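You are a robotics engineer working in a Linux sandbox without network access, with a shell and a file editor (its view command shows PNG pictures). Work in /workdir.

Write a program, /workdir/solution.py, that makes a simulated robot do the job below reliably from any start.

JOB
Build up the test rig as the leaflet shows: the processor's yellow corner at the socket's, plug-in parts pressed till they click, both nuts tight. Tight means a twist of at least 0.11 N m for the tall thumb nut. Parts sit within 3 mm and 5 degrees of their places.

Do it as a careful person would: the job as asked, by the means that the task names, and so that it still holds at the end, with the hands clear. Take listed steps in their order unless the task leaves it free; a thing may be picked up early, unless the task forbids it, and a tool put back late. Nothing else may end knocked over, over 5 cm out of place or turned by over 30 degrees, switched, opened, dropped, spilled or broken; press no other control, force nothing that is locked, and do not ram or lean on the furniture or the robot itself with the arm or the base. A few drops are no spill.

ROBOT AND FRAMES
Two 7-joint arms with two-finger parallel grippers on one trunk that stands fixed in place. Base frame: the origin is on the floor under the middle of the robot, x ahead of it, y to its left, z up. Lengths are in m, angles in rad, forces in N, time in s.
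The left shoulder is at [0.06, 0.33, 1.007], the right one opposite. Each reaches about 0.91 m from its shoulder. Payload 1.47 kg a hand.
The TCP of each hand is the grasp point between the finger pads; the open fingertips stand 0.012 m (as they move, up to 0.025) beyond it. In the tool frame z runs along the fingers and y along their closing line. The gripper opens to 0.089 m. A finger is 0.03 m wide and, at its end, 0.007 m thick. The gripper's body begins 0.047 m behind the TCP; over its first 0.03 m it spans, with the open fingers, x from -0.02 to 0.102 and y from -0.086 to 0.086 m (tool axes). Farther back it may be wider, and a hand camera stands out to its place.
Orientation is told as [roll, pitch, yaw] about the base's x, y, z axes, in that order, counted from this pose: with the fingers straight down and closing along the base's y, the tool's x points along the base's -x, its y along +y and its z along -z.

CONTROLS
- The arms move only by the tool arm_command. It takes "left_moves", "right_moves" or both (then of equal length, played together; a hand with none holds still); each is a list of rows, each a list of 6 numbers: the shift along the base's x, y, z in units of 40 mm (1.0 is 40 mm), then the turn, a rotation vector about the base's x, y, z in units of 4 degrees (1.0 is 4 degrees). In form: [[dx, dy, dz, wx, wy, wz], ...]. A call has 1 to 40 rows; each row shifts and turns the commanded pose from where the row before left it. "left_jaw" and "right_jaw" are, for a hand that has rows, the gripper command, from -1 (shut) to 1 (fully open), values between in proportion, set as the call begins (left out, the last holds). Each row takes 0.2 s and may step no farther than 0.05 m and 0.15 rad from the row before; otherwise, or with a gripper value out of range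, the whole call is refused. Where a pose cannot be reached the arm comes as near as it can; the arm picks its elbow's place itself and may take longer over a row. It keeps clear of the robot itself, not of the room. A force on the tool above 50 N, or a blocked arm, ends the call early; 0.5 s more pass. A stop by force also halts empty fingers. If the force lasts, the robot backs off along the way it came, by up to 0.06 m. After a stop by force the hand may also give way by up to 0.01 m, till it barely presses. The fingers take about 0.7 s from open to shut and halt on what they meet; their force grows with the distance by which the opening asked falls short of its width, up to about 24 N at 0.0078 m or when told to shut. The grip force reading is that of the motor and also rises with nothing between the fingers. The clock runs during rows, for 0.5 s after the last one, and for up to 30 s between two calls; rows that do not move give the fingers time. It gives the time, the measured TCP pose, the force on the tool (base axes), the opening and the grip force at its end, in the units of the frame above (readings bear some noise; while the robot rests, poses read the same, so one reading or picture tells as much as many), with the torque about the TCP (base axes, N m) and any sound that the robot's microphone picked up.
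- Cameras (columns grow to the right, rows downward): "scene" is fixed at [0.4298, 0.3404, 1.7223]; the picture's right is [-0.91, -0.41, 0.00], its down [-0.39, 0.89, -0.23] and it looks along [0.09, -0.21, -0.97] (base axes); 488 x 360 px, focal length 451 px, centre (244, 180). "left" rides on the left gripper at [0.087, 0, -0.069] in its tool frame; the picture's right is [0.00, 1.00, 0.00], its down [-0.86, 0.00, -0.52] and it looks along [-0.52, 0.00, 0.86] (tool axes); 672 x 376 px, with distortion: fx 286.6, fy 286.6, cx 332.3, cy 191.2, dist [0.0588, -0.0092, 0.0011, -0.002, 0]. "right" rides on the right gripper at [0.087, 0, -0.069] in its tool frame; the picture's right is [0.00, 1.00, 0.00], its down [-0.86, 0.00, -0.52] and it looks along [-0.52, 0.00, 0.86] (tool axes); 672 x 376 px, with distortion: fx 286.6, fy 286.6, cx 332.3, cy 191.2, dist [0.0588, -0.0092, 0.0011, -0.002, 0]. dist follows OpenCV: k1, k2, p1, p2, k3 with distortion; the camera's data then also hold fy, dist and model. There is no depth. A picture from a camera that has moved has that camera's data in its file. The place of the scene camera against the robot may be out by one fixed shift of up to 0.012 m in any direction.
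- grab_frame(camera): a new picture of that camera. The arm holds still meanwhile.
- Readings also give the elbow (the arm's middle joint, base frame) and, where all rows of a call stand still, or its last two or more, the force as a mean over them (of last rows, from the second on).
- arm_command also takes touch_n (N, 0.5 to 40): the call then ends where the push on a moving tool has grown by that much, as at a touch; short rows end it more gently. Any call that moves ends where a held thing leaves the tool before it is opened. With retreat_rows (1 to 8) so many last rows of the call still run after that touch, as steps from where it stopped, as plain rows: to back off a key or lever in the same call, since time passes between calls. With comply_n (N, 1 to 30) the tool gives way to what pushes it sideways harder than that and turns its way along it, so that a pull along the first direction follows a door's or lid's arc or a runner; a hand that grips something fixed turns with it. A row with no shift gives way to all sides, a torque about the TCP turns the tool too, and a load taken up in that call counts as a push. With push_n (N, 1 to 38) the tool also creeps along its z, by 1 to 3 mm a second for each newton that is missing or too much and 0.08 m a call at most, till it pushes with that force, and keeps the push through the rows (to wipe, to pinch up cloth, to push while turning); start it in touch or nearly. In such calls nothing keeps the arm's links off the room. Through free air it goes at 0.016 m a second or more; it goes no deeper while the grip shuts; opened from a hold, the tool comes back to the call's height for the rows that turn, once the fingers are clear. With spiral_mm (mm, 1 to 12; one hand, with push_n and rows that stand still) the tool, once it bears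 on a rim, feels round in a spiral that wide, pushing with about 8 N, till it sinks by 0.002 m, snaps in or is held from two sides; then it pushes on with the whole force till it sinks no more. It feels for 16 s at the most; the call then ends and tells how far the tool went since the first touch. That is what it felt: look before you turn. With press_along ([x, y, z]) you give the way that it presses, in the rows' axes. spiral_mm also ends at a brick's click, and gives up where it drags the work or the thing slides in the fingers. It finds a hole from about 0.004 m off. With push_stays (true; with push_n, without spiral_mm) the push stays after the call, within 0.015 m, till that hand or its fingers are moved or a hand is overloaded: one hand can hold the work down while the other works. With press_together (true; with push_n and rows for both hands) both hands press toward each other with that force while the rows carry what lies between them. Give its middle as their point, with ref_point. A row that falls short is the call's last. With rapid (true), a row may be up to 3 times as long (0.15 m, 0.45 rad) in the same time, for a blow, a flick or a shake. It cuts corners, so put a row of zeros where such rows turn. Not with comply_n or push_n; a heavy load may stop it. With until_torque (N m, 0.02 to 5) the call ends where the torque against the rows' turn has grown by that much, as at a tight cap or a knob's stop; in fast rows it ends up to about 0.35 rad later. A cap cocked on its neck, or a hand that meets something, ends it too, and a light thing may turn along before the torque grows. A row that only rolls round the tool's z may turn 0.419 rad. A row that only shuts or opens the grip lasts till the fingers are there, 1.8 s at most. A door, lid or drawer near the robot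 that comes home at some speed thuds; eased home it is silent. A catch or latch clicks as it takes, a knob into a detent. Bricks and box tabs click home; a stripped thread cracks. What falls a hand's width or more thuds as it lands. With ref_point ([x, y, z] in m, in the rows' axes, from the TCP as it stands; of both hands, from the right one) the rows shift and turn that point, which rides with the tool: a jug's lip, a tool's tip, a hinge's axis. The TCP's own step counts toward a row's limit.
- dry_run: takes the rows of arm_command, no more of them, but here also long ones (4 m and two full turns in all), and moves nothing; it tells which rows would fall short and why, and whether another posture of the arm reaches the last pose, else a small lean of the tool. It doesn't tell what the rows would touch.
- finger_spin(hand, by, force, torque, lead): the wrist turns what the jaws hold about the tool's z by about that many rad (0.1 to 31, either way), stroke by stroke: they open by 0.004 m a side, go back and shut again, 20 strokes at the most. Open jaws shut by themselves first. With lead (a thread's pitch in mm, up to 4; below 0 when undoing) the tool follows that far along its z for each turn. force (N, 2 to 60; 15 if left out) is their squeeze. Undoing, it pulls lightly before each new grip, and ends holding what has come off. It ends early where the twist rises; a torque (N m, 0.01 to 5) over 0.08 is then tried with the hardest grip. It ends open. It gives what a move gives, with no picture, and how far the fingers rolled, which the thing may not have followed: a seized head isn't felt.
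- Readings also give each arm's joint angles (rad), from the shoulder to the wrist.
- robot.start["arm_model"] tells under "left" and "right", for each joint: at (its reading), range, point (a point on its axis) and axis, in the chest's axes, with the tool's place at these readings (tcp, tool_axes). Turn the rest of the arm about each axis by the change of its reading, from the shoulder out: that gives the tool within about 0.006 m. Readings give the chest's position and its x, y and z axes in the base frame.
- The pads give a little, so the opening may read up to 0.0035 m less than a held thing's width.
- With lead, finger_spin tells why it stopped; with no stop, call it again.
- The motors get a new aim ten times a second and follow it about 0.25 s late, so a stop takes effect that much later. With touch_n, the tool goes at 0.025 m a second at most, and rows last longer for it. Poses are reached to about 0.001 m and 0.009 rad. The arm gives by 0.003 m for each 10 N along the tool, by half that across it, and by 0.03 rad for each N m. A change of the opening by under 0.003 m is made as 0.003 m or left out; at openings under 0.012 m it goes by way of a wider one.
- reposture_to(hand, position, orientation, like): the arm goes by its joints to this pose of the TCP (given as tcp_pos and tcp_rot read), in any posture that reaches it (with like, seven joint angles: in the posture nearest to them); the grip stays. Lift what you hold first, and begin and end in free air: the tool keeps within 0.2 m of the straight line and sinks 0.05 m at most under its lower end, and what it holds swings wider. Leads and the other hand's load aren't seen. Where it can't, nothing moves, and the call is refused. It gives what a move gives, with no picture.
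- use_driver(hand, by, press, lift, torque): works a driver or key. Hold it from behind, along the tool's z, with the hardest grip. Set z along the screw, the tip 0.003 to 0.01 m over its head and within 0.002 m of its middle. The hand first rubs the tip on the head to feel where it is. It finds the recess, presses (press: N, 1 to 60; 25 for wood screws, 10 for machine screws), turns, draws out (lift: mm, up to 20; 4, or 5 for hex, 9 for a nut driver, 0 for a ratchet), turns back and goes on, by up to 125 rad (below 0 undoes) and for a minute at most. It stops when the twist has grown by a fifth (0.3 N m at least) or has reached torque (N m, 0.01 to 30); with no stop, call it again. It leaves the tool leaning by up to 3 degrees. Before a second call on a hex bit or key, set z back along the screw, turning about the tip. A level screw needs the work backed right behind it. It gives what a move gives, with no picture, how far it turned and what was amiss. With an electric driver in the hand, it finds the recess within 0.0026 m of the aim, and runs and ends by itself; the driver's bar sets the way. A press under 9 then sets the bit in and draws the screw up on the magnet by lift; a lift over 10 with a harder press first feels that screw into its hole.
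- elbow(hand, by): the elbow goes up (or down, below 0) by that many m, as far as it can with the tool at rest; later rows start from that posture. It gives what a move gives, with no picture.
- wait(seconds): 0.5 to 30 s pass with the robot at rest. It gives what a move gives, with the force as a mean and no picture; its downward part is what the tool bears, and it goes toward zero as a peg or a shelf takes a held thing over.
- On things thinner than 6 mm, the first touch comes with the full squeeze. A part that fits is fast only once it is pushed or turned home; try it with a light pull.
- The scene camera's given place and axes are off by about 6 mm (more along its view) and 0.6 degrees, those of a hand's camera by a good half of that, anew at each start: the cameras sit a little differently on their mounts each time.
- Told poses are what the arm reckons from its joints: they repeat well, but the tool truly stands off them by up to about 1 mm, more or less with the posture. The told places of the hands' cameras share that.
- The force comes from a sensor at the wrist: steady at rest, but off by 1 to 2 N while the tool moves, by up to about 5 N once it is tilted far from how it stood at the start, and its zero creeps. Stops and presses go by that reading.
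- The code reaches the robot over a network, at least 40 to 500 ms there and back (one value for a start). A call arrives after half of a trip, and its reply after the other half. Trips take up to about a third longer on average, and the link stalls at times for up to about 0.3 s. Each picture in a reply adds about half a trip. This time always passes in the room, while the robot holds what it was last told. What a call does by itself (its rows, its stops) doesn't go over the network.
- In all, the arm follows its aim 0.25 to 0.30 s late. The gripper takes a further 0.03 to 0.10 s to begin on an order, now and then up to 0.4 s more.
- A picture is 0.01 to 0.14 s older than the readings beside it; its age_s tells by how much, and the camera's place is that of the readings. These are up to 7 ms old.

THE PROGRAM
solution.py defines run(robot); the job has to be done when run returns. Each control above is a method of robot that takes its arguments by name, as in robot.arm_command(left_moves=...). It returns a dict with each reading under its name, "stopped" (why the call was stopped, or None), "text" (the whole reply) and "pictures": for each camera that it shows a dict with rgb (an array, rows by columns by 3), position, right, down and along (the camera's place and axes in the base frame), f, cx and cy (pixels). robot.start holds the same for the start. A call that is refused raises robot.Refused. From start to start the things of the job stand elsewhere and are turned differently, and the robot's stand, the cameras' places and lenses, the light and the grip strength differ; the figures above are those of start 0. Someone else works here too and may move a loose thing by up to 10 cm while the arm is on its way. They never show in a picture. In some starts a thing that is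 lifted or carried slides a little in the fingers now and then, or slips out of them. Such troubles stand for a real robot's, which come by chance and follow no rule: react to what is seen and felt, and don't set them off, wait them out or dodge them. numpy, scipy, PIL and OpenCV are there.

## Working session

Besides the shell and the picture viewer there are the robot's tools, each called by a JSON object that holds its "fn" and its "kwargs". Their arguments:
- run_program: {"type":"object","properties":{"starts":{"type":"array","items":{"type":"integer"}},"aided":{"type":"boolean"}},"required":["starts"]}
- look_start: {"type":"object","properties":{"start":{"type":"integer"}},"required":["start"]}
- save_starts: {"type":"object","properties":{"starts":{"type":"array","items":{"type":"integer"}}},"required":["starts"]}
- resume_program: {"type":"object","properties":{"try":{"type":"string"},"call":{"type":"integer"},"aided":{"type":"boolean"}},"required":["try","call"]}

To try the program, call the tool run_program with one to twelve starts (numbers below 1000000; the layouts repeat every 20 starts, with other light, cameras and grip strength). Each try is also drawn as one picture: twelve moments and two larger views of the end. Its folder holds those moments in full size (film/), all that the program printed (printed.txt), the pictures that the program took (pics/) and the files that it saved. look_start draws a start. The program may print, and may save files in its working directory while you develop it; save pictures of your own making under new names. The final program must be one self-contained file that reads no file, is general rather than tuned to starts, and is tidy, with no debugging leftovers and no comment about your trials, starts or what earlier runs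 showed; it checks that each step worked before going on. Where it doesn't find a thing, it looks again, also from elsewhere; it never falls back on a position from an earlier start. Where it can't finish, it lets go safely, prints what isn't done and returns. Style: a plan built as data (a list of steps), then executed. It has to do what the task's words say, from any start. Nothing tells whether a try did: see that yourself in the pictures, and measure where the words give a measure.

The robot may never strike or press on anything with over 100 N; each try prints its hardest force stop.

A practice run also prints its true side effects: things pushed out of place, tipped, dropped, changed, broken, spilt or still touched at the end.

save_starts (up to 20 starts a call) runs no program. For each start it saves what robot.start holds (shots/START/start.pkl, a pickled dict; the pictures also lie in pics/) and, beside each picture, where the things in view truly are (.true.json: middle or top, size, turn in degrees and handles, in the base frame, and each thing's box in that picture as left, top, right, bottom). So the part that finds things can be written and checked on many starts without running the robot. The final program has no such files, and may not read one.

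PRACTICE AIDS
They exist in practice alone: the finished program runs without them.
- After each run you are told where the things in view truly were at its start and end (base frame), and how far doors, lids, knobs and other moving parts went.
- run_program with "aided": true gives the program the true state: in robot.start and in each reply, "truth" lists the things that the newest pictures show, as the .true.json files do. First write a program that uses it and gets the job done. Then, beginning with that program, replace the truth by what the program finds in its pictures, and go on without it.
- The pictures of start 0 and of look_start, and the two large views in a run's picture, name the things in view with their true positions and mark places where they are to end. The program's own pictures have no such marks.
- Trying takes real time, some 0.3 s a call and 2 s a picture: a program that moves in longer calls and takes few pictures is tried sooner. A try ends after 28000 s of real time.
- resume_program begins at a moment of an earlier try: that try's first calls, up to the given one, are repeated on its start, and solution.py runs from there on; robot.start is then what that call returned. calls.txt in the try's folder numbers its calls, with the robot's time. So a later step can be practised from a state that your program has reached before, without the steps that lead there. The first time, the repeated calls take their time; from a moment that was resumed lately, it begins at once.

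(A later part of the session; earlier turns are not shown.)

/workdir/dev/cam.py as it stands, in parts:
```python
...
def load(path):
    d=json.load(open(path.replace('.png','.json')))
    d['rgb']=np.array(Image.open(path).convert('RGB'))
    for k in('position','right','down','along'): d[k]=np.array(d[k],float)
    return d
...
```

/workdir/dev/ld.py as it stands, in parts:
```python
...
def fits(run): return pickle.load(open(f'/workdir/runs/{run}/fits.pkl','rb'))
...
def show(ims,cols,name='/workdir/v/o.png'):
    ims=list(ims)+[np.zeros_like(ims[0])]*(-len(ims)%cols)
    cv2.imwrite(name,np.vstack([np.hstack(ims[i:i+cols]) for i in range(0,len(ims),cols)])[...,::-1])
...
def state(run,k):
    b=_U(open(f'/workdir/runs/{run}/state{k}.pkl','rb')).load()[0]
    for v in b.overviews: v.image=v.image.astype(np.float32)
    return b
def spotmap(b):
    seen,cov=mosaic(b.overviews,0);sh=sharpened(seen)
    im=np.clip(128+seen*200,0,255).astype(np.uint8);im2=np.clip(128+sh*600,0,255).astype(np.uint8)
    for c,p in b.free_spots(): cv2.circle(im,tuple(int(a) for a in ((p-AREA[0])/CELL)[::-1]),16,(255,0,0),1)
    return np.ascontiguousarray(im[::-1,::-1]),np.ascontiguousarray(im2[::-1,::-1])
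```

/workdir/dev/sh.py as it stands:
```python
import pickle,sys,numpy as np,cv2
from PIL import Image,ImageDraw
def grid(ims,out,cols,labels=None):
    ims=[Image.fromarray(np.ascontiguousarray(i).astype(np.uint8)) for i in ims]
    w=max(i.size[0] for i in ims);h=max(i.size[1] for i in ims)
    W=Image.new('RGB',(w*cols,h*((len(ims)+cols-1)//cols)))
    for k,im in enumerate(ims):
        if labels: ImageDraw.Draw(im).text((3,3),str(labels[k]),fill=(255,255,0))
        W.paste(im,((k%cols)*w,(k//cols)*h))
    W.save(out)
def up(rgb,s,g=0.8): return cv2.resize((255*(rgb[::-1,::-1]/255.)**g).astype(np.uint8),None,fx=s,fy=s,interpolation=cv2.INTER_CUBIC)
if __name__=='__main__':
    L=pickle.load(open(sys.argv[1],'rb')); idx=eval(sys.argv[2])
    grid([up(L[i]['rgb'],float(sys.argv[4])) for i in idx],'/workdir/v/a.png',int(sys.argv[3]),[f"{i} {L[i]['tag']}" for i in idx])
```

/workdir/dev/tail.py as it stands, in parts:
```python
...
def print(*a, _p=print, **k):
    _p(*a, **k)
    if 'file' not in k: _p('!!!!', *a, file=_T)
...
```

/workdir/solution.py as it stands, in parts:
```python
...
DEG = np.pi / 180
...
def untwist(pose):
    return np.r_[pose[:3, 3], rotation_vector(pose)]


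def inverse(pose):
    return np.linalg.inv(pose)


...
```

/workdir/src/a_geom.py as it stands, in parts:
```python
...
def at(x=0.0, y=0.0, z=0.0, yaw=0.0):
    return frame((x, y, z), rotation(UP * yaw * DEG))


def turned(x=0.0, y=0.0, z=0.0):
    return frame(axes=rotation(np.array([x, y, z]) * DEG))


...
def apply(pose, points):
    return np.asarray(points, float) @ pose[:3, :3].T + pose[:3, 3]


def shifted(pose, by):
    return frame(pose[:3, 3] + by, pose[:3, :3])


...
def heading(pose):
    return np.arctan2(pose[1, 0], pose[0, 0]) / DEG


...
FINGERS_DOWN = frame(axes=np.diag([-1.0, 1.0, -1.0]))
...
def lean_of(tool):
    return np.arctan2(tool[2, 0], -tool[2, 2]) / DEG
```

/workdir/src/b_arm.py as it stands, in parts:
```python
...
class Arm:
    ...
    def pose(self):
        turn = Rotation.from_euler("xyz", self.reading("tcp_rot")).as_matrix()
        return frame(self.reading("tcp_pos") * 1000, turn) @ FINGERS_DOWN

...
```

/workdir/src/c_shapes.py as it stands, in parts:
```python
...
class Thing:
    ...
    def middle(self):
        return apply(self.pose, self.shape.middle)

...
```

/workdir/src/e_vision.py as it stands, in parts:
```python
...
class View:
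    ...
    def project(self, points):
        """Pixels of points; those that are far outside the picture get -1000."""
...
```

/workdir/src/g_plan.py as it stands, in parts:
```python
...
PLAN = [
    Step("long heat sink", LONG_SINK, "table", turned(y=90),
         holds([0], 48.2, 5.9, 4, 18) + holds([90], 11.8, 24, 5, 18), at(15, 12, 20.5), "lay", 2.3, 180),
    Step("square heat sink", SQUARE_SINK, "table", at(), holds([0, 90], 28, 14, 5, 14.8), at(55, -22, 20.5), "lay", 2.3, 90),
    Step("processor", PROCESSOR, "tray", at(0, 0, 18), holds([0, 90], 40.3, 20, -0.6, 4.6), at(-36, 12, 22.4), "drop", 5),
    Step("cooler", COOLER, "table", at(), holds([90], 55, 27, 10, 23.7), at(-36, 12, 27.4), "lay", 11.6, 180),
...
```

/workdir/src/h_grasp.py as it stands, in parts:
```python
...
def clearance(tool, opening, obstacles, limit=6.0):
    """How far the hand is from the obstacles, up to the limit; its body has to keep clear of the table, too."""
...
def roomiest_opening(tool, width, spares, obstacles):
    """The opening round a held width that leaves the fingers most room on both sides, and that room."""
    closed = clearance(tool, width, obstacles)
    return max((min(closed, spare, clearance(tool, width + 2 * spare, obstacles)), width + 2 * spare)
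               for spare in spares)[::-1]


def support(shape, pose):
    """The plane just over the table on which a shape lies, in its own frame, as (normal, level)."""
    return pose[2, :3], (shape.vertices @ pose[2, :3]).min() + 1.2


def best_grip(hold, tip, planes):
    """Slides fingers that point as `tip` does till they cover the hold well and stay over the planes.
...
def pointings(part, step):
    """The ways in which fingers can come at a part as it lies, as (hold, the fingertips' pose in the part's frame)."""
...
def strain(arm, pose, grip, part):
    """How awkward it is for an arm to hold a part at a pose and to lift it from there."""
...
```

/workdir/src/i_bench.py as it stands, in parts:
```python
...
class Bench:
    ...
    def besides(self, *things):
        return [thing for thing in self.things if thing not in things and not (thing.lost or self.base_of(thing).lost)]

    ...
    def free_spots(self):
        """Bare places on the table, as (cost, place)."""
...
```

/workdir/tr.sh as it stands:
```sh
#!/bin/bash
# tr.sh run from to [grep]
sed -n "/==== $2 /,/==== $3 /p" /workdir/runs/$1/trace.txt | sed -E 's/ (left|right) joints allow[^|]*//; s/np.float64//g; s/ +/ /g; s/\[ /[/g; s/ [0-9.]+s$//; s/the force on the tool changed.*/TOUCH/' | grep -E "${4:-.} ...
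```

```bash
cd /workdir && ./tr.sh 008_start2 8 9 '.' 170 | sed 's/stops so far.*//' | tail -36; ./tr.sh 008_start5 7 8 '.' 170 | tail -34
```

```text
248 687s arm_ l {'left_jaw': -1.0} [461.5 287.6 785. ] F [0. 0.5 0.1] w 6.4 
249 pic left ([0.462, 0.285, 0.765], -180.0) ([0.432, 0.003, 0.778], -87.0)
 fit#235 fit_held second memory module q0.90 n104 [-0.14 0.02 0.23 -0.01 -0.13 -0.06]
250 689s arm_ l [461.5 287.8 888.6] F [0.3 0.4 -0.2] w 6.4 
251 693s repo l [430.8 -18.8 888. ] F [0.2 0.8 -0.5] w 6.4 
252 pic left ([0.434, -0.019, 0.868], -88.0) ([0.432, 0.003, 0.778], -87.0)
 * held 0.92 0.95 [0.06 -0.02 -0.26] 0.54
 fit#242 track rig q0.75 n3349 [-0.21 0.41 -1.01 0.16 0.1 0.13]
253 695s arm_ l [431.3 -18.2 822.6] F [-0.3 0.4 -0.2] w 6.4 
254 pic left ([0.434, -0.018, 0.803], -87.0) ([0.432, 0.003, 0.778], -87.0)
 * held 0.89 0.94 [0.16 0.07 -0.64] 1.34
 fit#249 track rig q0.78 n2393 [0.18 -0.25 -1.01 0.11 0.2 -0.1 ]
255 697s arm_ l [430.6 -18.8 808. ] F [-0.1 0.1 0. ] w 6.4 
256 pic left ([0.434, -0.019, 0.788], -87.0) ([0.432, 0.003, 0.778], -87.0)
 * held 0.95 0.95 [0.21 0.02 0.31] 0.32
 fit#256 track rig q0.79 n1980 [-0.09 -0.07 -1.09 0.1 0.19 0.05]
257 700s arm_ l [430.7 -18.7 805.2] F [0.1 0.2 0. ] w 6.4 
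 * aimed [-0.13 -0.17 6.89]
258 701s arm_ l {'touch_n': 2.5} [430.7 -18.7 801.5] F [0.1 0.5 0.8] w 6.4 stopped in row 6 (left hand): TOUCH
 * touch 3.19 [0.1 0.5 0.8]
259 704s arm_ l {'push_n': 12} [430.7 -18.8 801.4] F [-2. 2.5 11.9] w 6.4 
 * push 12 3.09
260 706s arm_ l {'push_n': 20} [430.7 -18.9 801.4] F [-5. 5. 20.7] w 6.4 
 * push 20 3.09
261 708s arm_ l {'push_n': 28} [430.9 -18.5 795.2] F [-3.4 5.1 27.3] w 6.4 
 * push 28 -3.11
262 709s arm_ l {'push_n': 36} [431.5 -18.5 790.9] F [0. 0.4 -0.5] w 6.4 
 * push 36 -7.41
263 711s arm_ l {'push_n': 1.5} [431.7 -18.5 790.8] F [-0.1 0.9 2.5] w 6.4 
 * eased -7.51
264 712s arm_ l {'left_jaw': -0.8} [431.6 -18.5 790.8] F [0. 0. 0.] w 8.0 
265 714s arm_ l [431.7 -18.6 834.9] F [0.1 0.2 -0.3] w 8.0 
266 pic left ([0.433, -0.019, 0.781], -87.0) ([0.432, 0.003, 0.778], -87.0)
 fit#257 track rig q0.78 n2873 [0.31 -0.01 -0.85 0.12 0.11 -0.09]
 fit#258 install second memory module q0.94 n260 [-0.45 -0.13 2.22 -0.08 -2.31 -0.05]
==== 9 clock module (call 266)
 fit#201 fit_held first memory module q0.92 n139 [-0.22 -0.03 0.2 0.01 -0.16 0.04]
220 696s arm_ l [609.2 181.6 887.3] F [0. 0.1 0.3] w 6.3 
221 700s repo l [515.4 -95.8 887.6] F [0.2 -0.4 -0.2] w 6.3 
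222 pic left ([0.567, 0.181, 0.765], 176.0) ([0.519, -0.095, 0.869], -90.0)
 * held 0.88 0.91 [0.22 0.2 -0.51] 1.04
 fit#208 track rig q0.76 n3069 [-0.87 -0.34 -1.03 0.1 -0.05 -0.1 ]
223 703s arm_ l [514.2 -94.7 823.7] F [-0.2 -0.4 0.4] w 6.3 
224 pic left ([0.567, 0.181, 0.765], 176.0) ([0.518, -0.095, 0.804], -89.0)
 * held 0.92 0.92 [0.15 -0.02 0.19] 0.16
 fit#215 track rig q0.78 n2747 [0.46 0.59 -0.6 0.17 -0.1 0.12]
225 706s arm_ l [514.9 -95.4 808.4] F [0. 0.1 0.6] w 6.3 
226 pic left ([0.567, 0.181, 0.765], 176.0) ([0.518, -0.095, 0.789], -89.0)
 * held 0.95 0.95 [0.28 -0.11 0.43] 0.38
 fit#222 track rig q0.78 n2503 [0.25 -0.19 -0.12 0.23 -0.12 0.02]
227 708s arm_ l [514.6 -95.4 806.4] F [-0.4 0. 0.6] w 6.3 
 * aimed [0.03 0.17 7.59]
228 710s arm_ l {'touch_n': 2.5} [515. -95.1 801.4] F [0. -0.1 1. ] w 6.3 stopped in row 5 (left hand): TOUCH
 * touch 2.6 [0. -0.1 1. ]
229 713s arm_ l {'push_n': 12} [514.8 -95.2 801.3] F [-2.5 1.9 12.6] w 6.3 
 * push 12 2.5
230 716s arm_ l {'push_n': 20} [514.7 -95.2 801.2] F [-4. 3.8 21.6] w 6.3 
 * push 20 2.4
231 718s arm_ l {'push_n': 28} [515. -95.2 796.6] F [-3.7 4. 27.7] w 6.3 
 * push 28 -2.2
232 721s arm_ l {'push_n': 36} [515.4 -94.7 791.5] F [-3.2 4.2 37.7] w 6.3 
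 * push 36 -7.3
233 723s arm_ l {'push_n': 1.5} [513.5 -94.4 791.4] F [1.7 -2.3 1.3] w 6.3 
 * eased -7.4
234 725s arm_ l {'left_jaw': -0.76} [512.7 -93.4 790.2] F [-0.2 0.3 0.8] w 10.8 
235 726s arm_ l [511.8 -92.6 834.1] F [-0.4 -0.2 0.6] w 10.8 
236 pic left ([0.567, 0.181, 0.765], 176.0) ([0.517, -0.095, 0.779], -89.0)
 fit#223 track rig q0.79 n2911 [-0.5 0.18 -0.14 0.11 -0.06 0.01]
 fit#224 install first memory module q0.95 n212 [0.07 0.12 0.67 0.45 0.28 0.15]
==== 8 second memory module (call 236)
```

```bash
cd /workdir/dev && cat > x.py <<'E'
from ld import *
ims=[]
for run in ('008_start0','008_start5','008_start2'):
    b=state(run,0);step=PLAN[0];part=b.parts[step.name]
    if run[-1]=='2': part.pose=shifted(part.pose,np.array([735-part.middle[0],-190-part.middle[1],0]))
    print(run,part.middle,part.pose[:3,:3].round(1).tolist(),'rig',b.rig.pose[:3,3],[(round(c,1),p.tolist()) for c,p in b.free_spots()])
    obst=[*b.besides(part),b.easel]
    for hold,tip in pointings(part,step):
        l=lean_of(part.pose@tip)
        if round(l)%15: continue
        grip,area=best_grip(hold,tip,[support(part.shape,part.pose)])
        if grip is None: continue
        t=part.pose@grip
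        print(' ',hold.width,round(l),round(heading(t@FINGERS_DOWN)),round(area),[round(strain(a,part.pose,grip,part),1) for a in b.arms],np.round(roomiest_opening(t,hold.width,(7,4,2.5),obst),1),round(clearance(t,55,[b.easel]),1))
    ims.append(spotmap(b)[0])
show(ims,3)
E
python x.py
```

```text
008_start0 [746.31 -28.89 745.9 ] [[0.0, -0.5, 0.9], [0.0, 0.9, 0.5], [-1.0, 0.0, 0.0]] rig [565. 115. 740.] []
  48.2 -15 27 115 [inf, inf] [62.2  6. ] 6.0
  48.2 0 27 134 [inf, inf] [62.2  6. ] 6.0
  48.2 15 27 115 [inf, inf] [62.2  6. ] 6.0
  48.2 30 27 103 [inf, inf] [62.2  6. ] 6.0
  48.2 45 27 102 [inf, inf] [62.2  6. ] 6.0
  48.2 -15 -153 115 [inf, inf] [62.2 -0.5] -0.5
  48.2 0 -153 134 [inf, inf] [62.2  6. ] 6.0
  48.2 15 -153 115 [inf, np.float64(0.2)] [62.2  6. ] 6.0
  48.2 30 -153 103 [inf, np.float64(0.1)] [62.2  6. ] 6.0
  48.2 45 -153 102 [np.float64(0.3), np.float64(0.1)] [62.2  6. ] 6.0
008_start5 [ 715.13 -196.37  745.9 ] [[-0.0, 0.6, 0.8], [-0.0, 0.8, -0.6], [-1.0, -0.0, 0.0]] rig [546.36 -32.24 740.  ] []
  48.2 -15 -39 115 [inf, np.float64(0.1)] [62.2  6. ] 6.0
  48.2 0 -39 134 [inf, np.float64(0.1)] [62.2  6. ] 6.0
  48.2 15 -39 115 [inf, inf] [62.2  6. ] 6.0
  48.2 30 -39 103 [inf, inf] [62.2  6. ] 6.0
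  48.2 45 -39 102 [inf, inf] [62.2  6. ] 6.0
  48.2 -15 141 115 [inf, inf] [62.2  4.9] 4.9
  48.2 0 141 134 [inf, np.float64(0.1)] [62.2  6. ] 6.0
  48.2 15 141 115 [inf, np.float64(0.1)] [62.2  6. ] 6.0
  48.2 30 141 103 [inf, np.float64(0.1)] [62.2  6. ] 6.0
  48.2 45 141 102 [np.float64(0.7), np.float64(0.1)] [62.2  6. ] 6.0
008_start2 [ 735.  -190.   745.9] [[0.0, -0.2, 1.0], [-0.0, 1.0, 0.2], [-1.0, -0.0, 0.0]] rig [458.53  66.62 740.  ] [(np.float64(1.9), [636.0, 152.0]), (np.float64(2.2), [294.0, 174.0]), (np.float64(2.5), [292.0, 238.0]), (np.float64(2.8), [422.0, 458.0]), (np.float64(2.8), [292.0, 298.0]), (np.float64(2.8), [362.0, 460.0])]
  48.2 -15 12 115 [inf, inf] [53.2 -7.4] -8.3
  48.2 0 12 134 [inf, inf] [53.2 -4.2] -4.5
  48.2 15 12 115 [inf, inf] [53.2 -3.5] -3.8
  48.2 30 12 103 [inf, inf] [53.2 -2.6] -2.8
  48.2 45 12 102 [inf, inf] [ 62.2 -12.8] -12.8
  48.2 -15 -168 115 [inf, inf] [ 62.2 -21.7] -21.7
  48.2 0 -168 134 [inf, np.float64(0.2)] [53.2 -4.2] -4.5
  48.2 15 -168 115 [inf, np.float64(0.1)] [53.2 -7.4] -8.3
  48.2 30 -168 103 [inf, np.float64(0.1)] [62.2 -4.8] -6.0
  48.2 45 -168 102 [inf, np.float64(0.1)] [56.2 -2.5] -1.7
```

View /workdir/v/o.png

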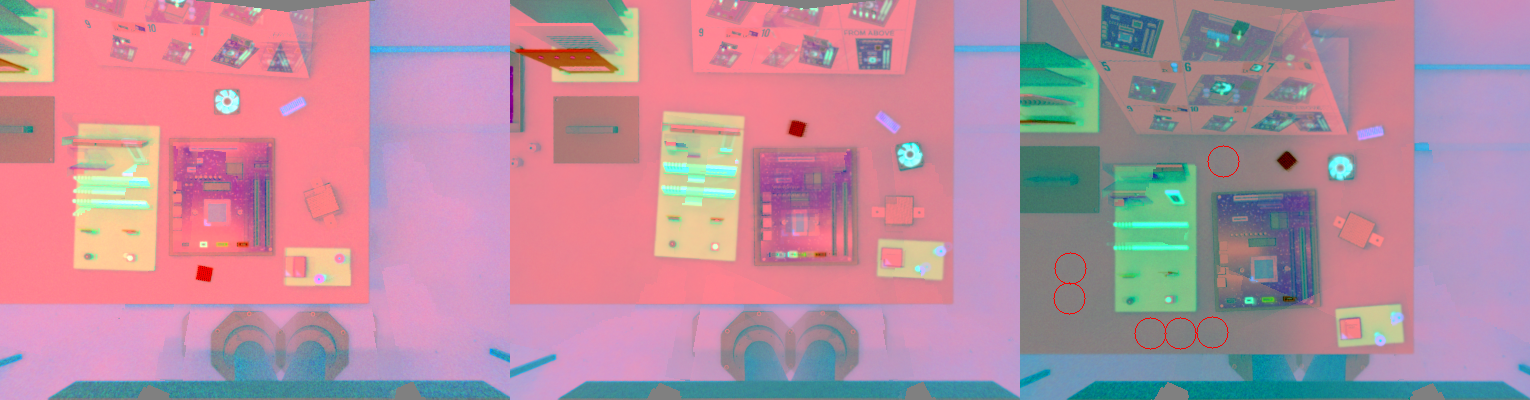

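```bash
cd /workdir && python - <<'E'
import json,glob,numpy as np
for s in range(20):
    T={}
    for f in glob.glob(f'shots/{s}/pics/*.true.json'):
        for x in json.load(open(f))['things']: T[x['name']]=x
    if s==0: print(list(T))
    r=[x for n,x in T.items() if 'rig' in n][0]
    o=[(n,x) for n,x in T.items() if any(k in n for k in('leaf','easel','stand','card ','table')) and 'network' not in n and 'graphics' not in n]
    print(s,r['centre'][:2],r['yaw'],[(n,np.round(np.subtract(x['centre'],r['centre'])*1000).tolist(),x.get('size'),x.get('yaw'),x.get('tilt')) for n,x in o])
E
```

```text
['test rig', 'test processor', 'processor cooler', 'memory module', 'graphics card', 'network card', 'flash drive', 'round beeper', 'start module', 'code display', 'clock module', 'square heat sink', 'long heat sink', 'tall thumb nut']
0 [0.565, 0.115] -90.0 []
1 [0.465, -0.035] -90.0 []
2 [0.459, 0.067] -87.0 []
3 [0.405, 0.067] -88.0 []
4 [0.597, 0.076] -89.0 []
5 [0.546, -0.032] -89.0 []
6 [0.6, -0.083] -89.0 []
7 [0.587, 0.063] -90.0 []
8 [0.42, -0.032] -89.0 []
9 [0.417, 0.07] -91.0 []
10 [0.549, -0.035] -89.0 []
11 [0.381, -0.03] -93.0 []
12 [0.565, 0.015] -90.0 []
13 [0.515, 0.115] -90.0 []
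14 [0.563, -0.041] -94.0 []
15 [0.565, 0.015] -90.0 []
16 [0.616, 0.07] -88.0 []
17 [0.633, 0.016] -91.0 []
18 [0.449, 0.071] -91.0 []
19 [0.495, 0.069] -91.0 []
```

```bash
cd /workdir/dev && cat > x.py <<'E'
from ld import *
ims=[]
for run in ('008_start0','008_start2'):
    for n in (2,4,6,12,14,16):
        import os
        fs=sorted((int(os.path.basename(f)[1:-4]) for f in glob.glob(f'/workdir/runs/{run}/p*.png')))
    for n in fs[:6]: ims.append(cv2.resize(cv2.imread(f'/workdir/runs/{run}/p{n}.png')[...,::-1],None,fx=0.72,fy=0.72,interpolation=cv2.INTER_AREA))
show(ims,3)
E
python x.py
```

```text
(no output)
```

View /workdir/v/o.png

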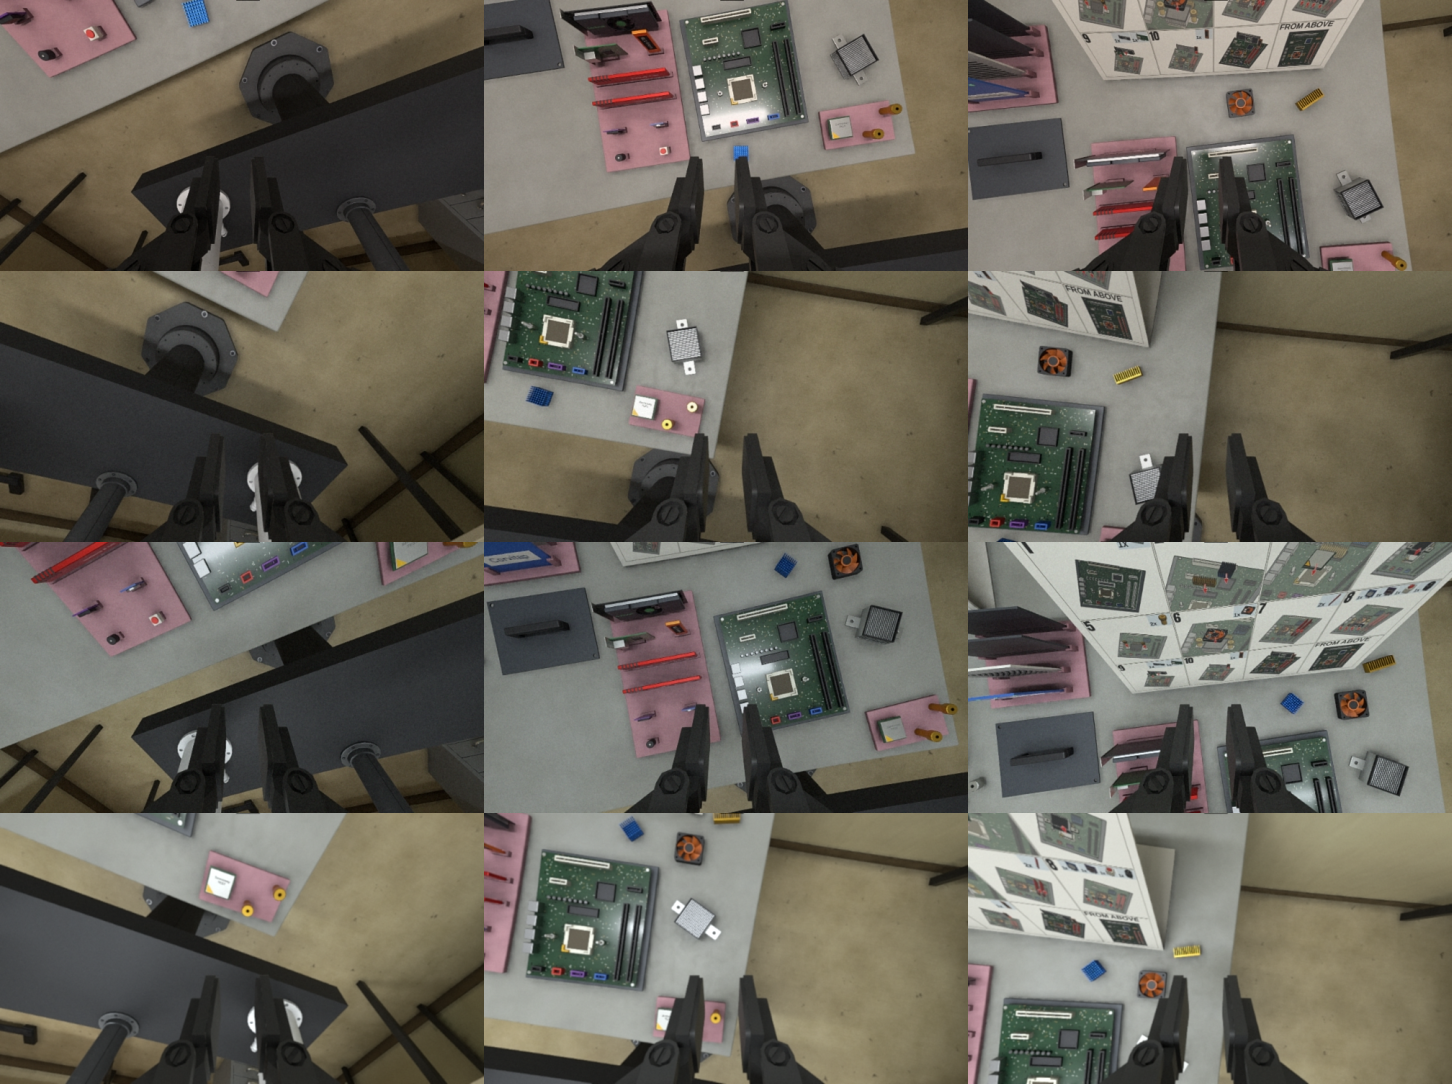

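```bash
cd /workdir/dev && cat > x.py <<'E'
from ld import *
ims=[]
def rect(v,T,us,ws,s=1.0):
    W,U=np.meshgrid(np.arange(ws[1],ws[0],-s),np.arange(us[1],us[0],-s),indexing='ij')
    P=apply(T,np.stack([W,U,0*U],-1));px=v.project(P)
    im=cv2.remap(v.image,px.astype(np.float32),None,cv2.INTER_CUBIC)
    return np.clip(im/np.percentile(im,95)*230,0,255).astype(np.uint8)
# triangulate by plane sweep: board through foot x0 with slope a
from scipy.optimize import minimize
for run,x0,y0 in (('008_start2',694,120),('008_start11',640,0),('008_start0',816,150)):
    b=state(run,0);A,B=b.overviews[2],b.overviews[5]
    def T(p): return at(p[0],y0,740,p[2])@turned(y=-p[1])
    def cost(p):
        a,c=[cv2.GaussianBlur(rect(v,T(p),(-190,0),(10,150),2).astype(float).mean(2),(0,0),1) for v in (A,B)]
        m=(a>5)&(c>5);return -np.corrcoef(a[m],c[m])[0,1]
    best=min(((cost((x,a,0)),x,a) for x in range(x0-30,x0+31,4) for a in range(45,85,3)))
    r=minimize(cost,[best[1],best[2],0.1],method='Nelder-Mead',options=dict(initial_simplex=np.array([best[1],best[2],0])+np.vstack([np.zeros(3),2*np.eye(3)])))
    print(run,r.x,r.fun,'rig',b.rig.pose[:2,3],heading(b.rig.pose))
    for v in (A,B):
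        im=np.ascontiguousarray(rect(v,T(r.x),(-260,260),(-20,330)))
        for u in range(-250,251,50): cv2.putText(im,str(u),(260-u-10,347),0,0.35,(255,0,0),1);cv2.line(im,(260-u,325),(260-u,335),(255,0,0))
        for w in range(0,330,50): cv2.putText(im,str(w),(0,330-w),0,0.35,(255,0,0),1);cv2.line(im,(25,330-w),(35,330-w),(255,0,0))
        ims.append(im)
show(ims[::2]+ims[1::2],3)
E
python x.py
```

```text
008_start2 [688.33  59.82  -0.49] -0.9629173784758959 rig [458.53  66.62] 2.412525109106639
008_start11 [634.64  60.43   0.54] -0.9257901054443187 rig [380.52 -29.92] -3.194846378109625
008_start0 [816.26  60.43  -3.98] -0.9030965251013494 rig [565. 115.] -0.03478911359777619
```

View /workdir/v/o.png

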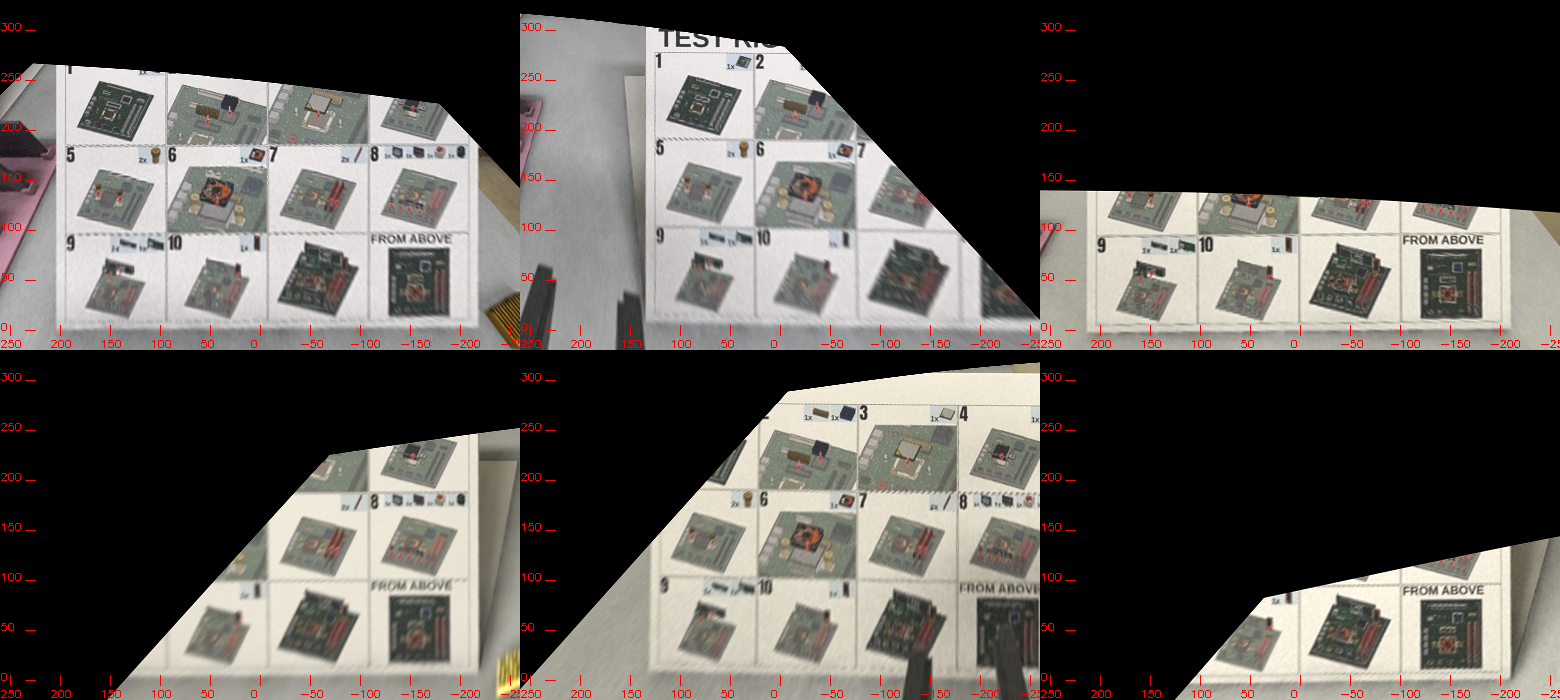

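```bash
cd /workdir && grep -h "push_n': 2" runs/007*/trace.txt | cut -c1-120 | sed -E 's/ +/ /g' | head -8; grep -c press_along runs/007_start11/solution.py; grep -h "fing" runs/008_start11/trace.txt | grep -v '!!!!' | grep "by" | sed -E 's/ +/ /g' | cut -c1-420 | head -3; cd dev; cat > x.py <<'E'
from ld import *
from collections import defaultdict
R=defaultdict(list)
for run in ('008_start11','008_start0','008_start2','008_start5'):
    F=fits(run);seen=set()
    for i,f in enumerate(F):
        if f['who']=='sight' and F[i+1]['who']=='fit_held' and F[i-1]['things'][0][0] in('holder','tray'):
            n=f['things'][0][0]
            if n in seen: continue
            seen.add(n)
            H=F[i-1]['motion']@F[i-1]['things'][0][2];P=f['motion']@f['things'][0][2]
            st=[s for s in PLAN if s.name==n][0];d=untwist(inverse(H@st.stored)@P);R[n].append([d[0],d[1],d[5]/DEG])
for n in R: print(n,np.array(R[n]).round(1).tolist())
E
python x.py
```

```text
317 910s arm_ l {'push_n': 20} [515.7 -94.2 797.7] F [-7. 5.5 19.4] w 6.3 left joints allow a turn about the tool's z 
2
289 499s fing l {'by': 31, 'force': 15, 'torque': 0.15, 'lead': 0.7} [346.8 26.1 820.1] F [-0.9 -0.2 0.7] w 28.1 fingers rolled: 19.897 | strokes: 7
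290 559s fing l {'by': 31, 'force': 15, 'torque': 0.15, 'lead': 0.7} [347.2 26. 817.3] F [-0.6 -0.1 0.5] w 28.1 fingers rolled: 15.882 | strokes: 6
291 583s fing l {'by': 31, 'force': 15, 'torque': 0.15, 'lead': 0.7} [346.8 26.2 816.8] F [-0.5 -0.4 0.8] w 28.1 fingers rolled: 2.548 | strokes: 3 | stopped: the twist at the wrist rose to the torque asked forTraceback (most recent call last):
  File "/workdir/dev/x.py", line 7, in <module>
    if f['who']=='sight' and F[i+1]['who']=='fit_held' and F[i-1]['things'][0][0] in('holder','tray'):
                             ~^^^^^
IndexError: list index out of range
```

```bash
cd /workdir && grep -n -A6 "def push" runs/007_start11/solution.py | head -9; grep -n "press_along" runs/007_start11/solution.py | cut -c1-160; cd dev; sed -i 's/for i,f in enumerate(F):/for i,f in enumerate(F[:-1]):/' x.py; python x.py
```

```text
218:    def push(self, force, rows=5, **options):
219-        """Presses straight down."""
220-        self.command([STILL] * rows, push_n=force, press_along=[0, 0, -1], **options)
221-
222-    def swing_to(self, goal):
223-        """A move by the joints into the elbow-up posture."""
224-        angles = self.kinematics.posture(goal)
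220:        self.command([STILL] * rows, push_n=force, press_along=[0, 0, -1], **options)
1381:            o = {a: (round(b, 2) if isinstance(b, float) else b) for a, b in k.items() if not a.endswith('moves') and a not in ('hand', 'position', 'orient
processor [[-0.0, 0.2, 0.0], [0.2, 0.1, -0.5], [0.1, 0.0, 0.2], [0.0, -0.0, -0.2]]
first thumb nut [[0.4, 0.4, 0.1], [0.4, 0.2, -0.1], [0.5, -0.2, 0.0], [0.9, 0.3, -0.1]]
second thumb nut [[0.0, 0.1, -0.0], [0.4, -0.8, -0.0], [-0.0, 0.4, -0.3], [0.4, 0.1, 0.2]]
first memory module [[0.4, 1.7, 0.1], [0.3, 1.1, 0.0], [0.4, 1.0, 0.0], [0.5, 1.8, -0.0]]
second memory module [[0.2, 1.1, -0.1], [0.4, 1.3, -0.2], [0.4, 1.1, -0.1], [0.6, -0.3, -0.1]]
clock module [[-0.6, 0.2, 2.2], [-0.8, 0.6, 2.1], [-0.6, 0.3, 1.2], [-0.6, -1.0, 1.9]]
code display [[-0.8, -0.1, 0.5]]
start module [[0.3, -0.0, 0.1]]
beeper [[0.2, -0.1, 0.1]]
graphics card [[-0.4, -0.2, 0.0]]
network card [[-1.3, 1.2, 0.2]]
flash drive [[1.1, 0.1, -1.5]]
```

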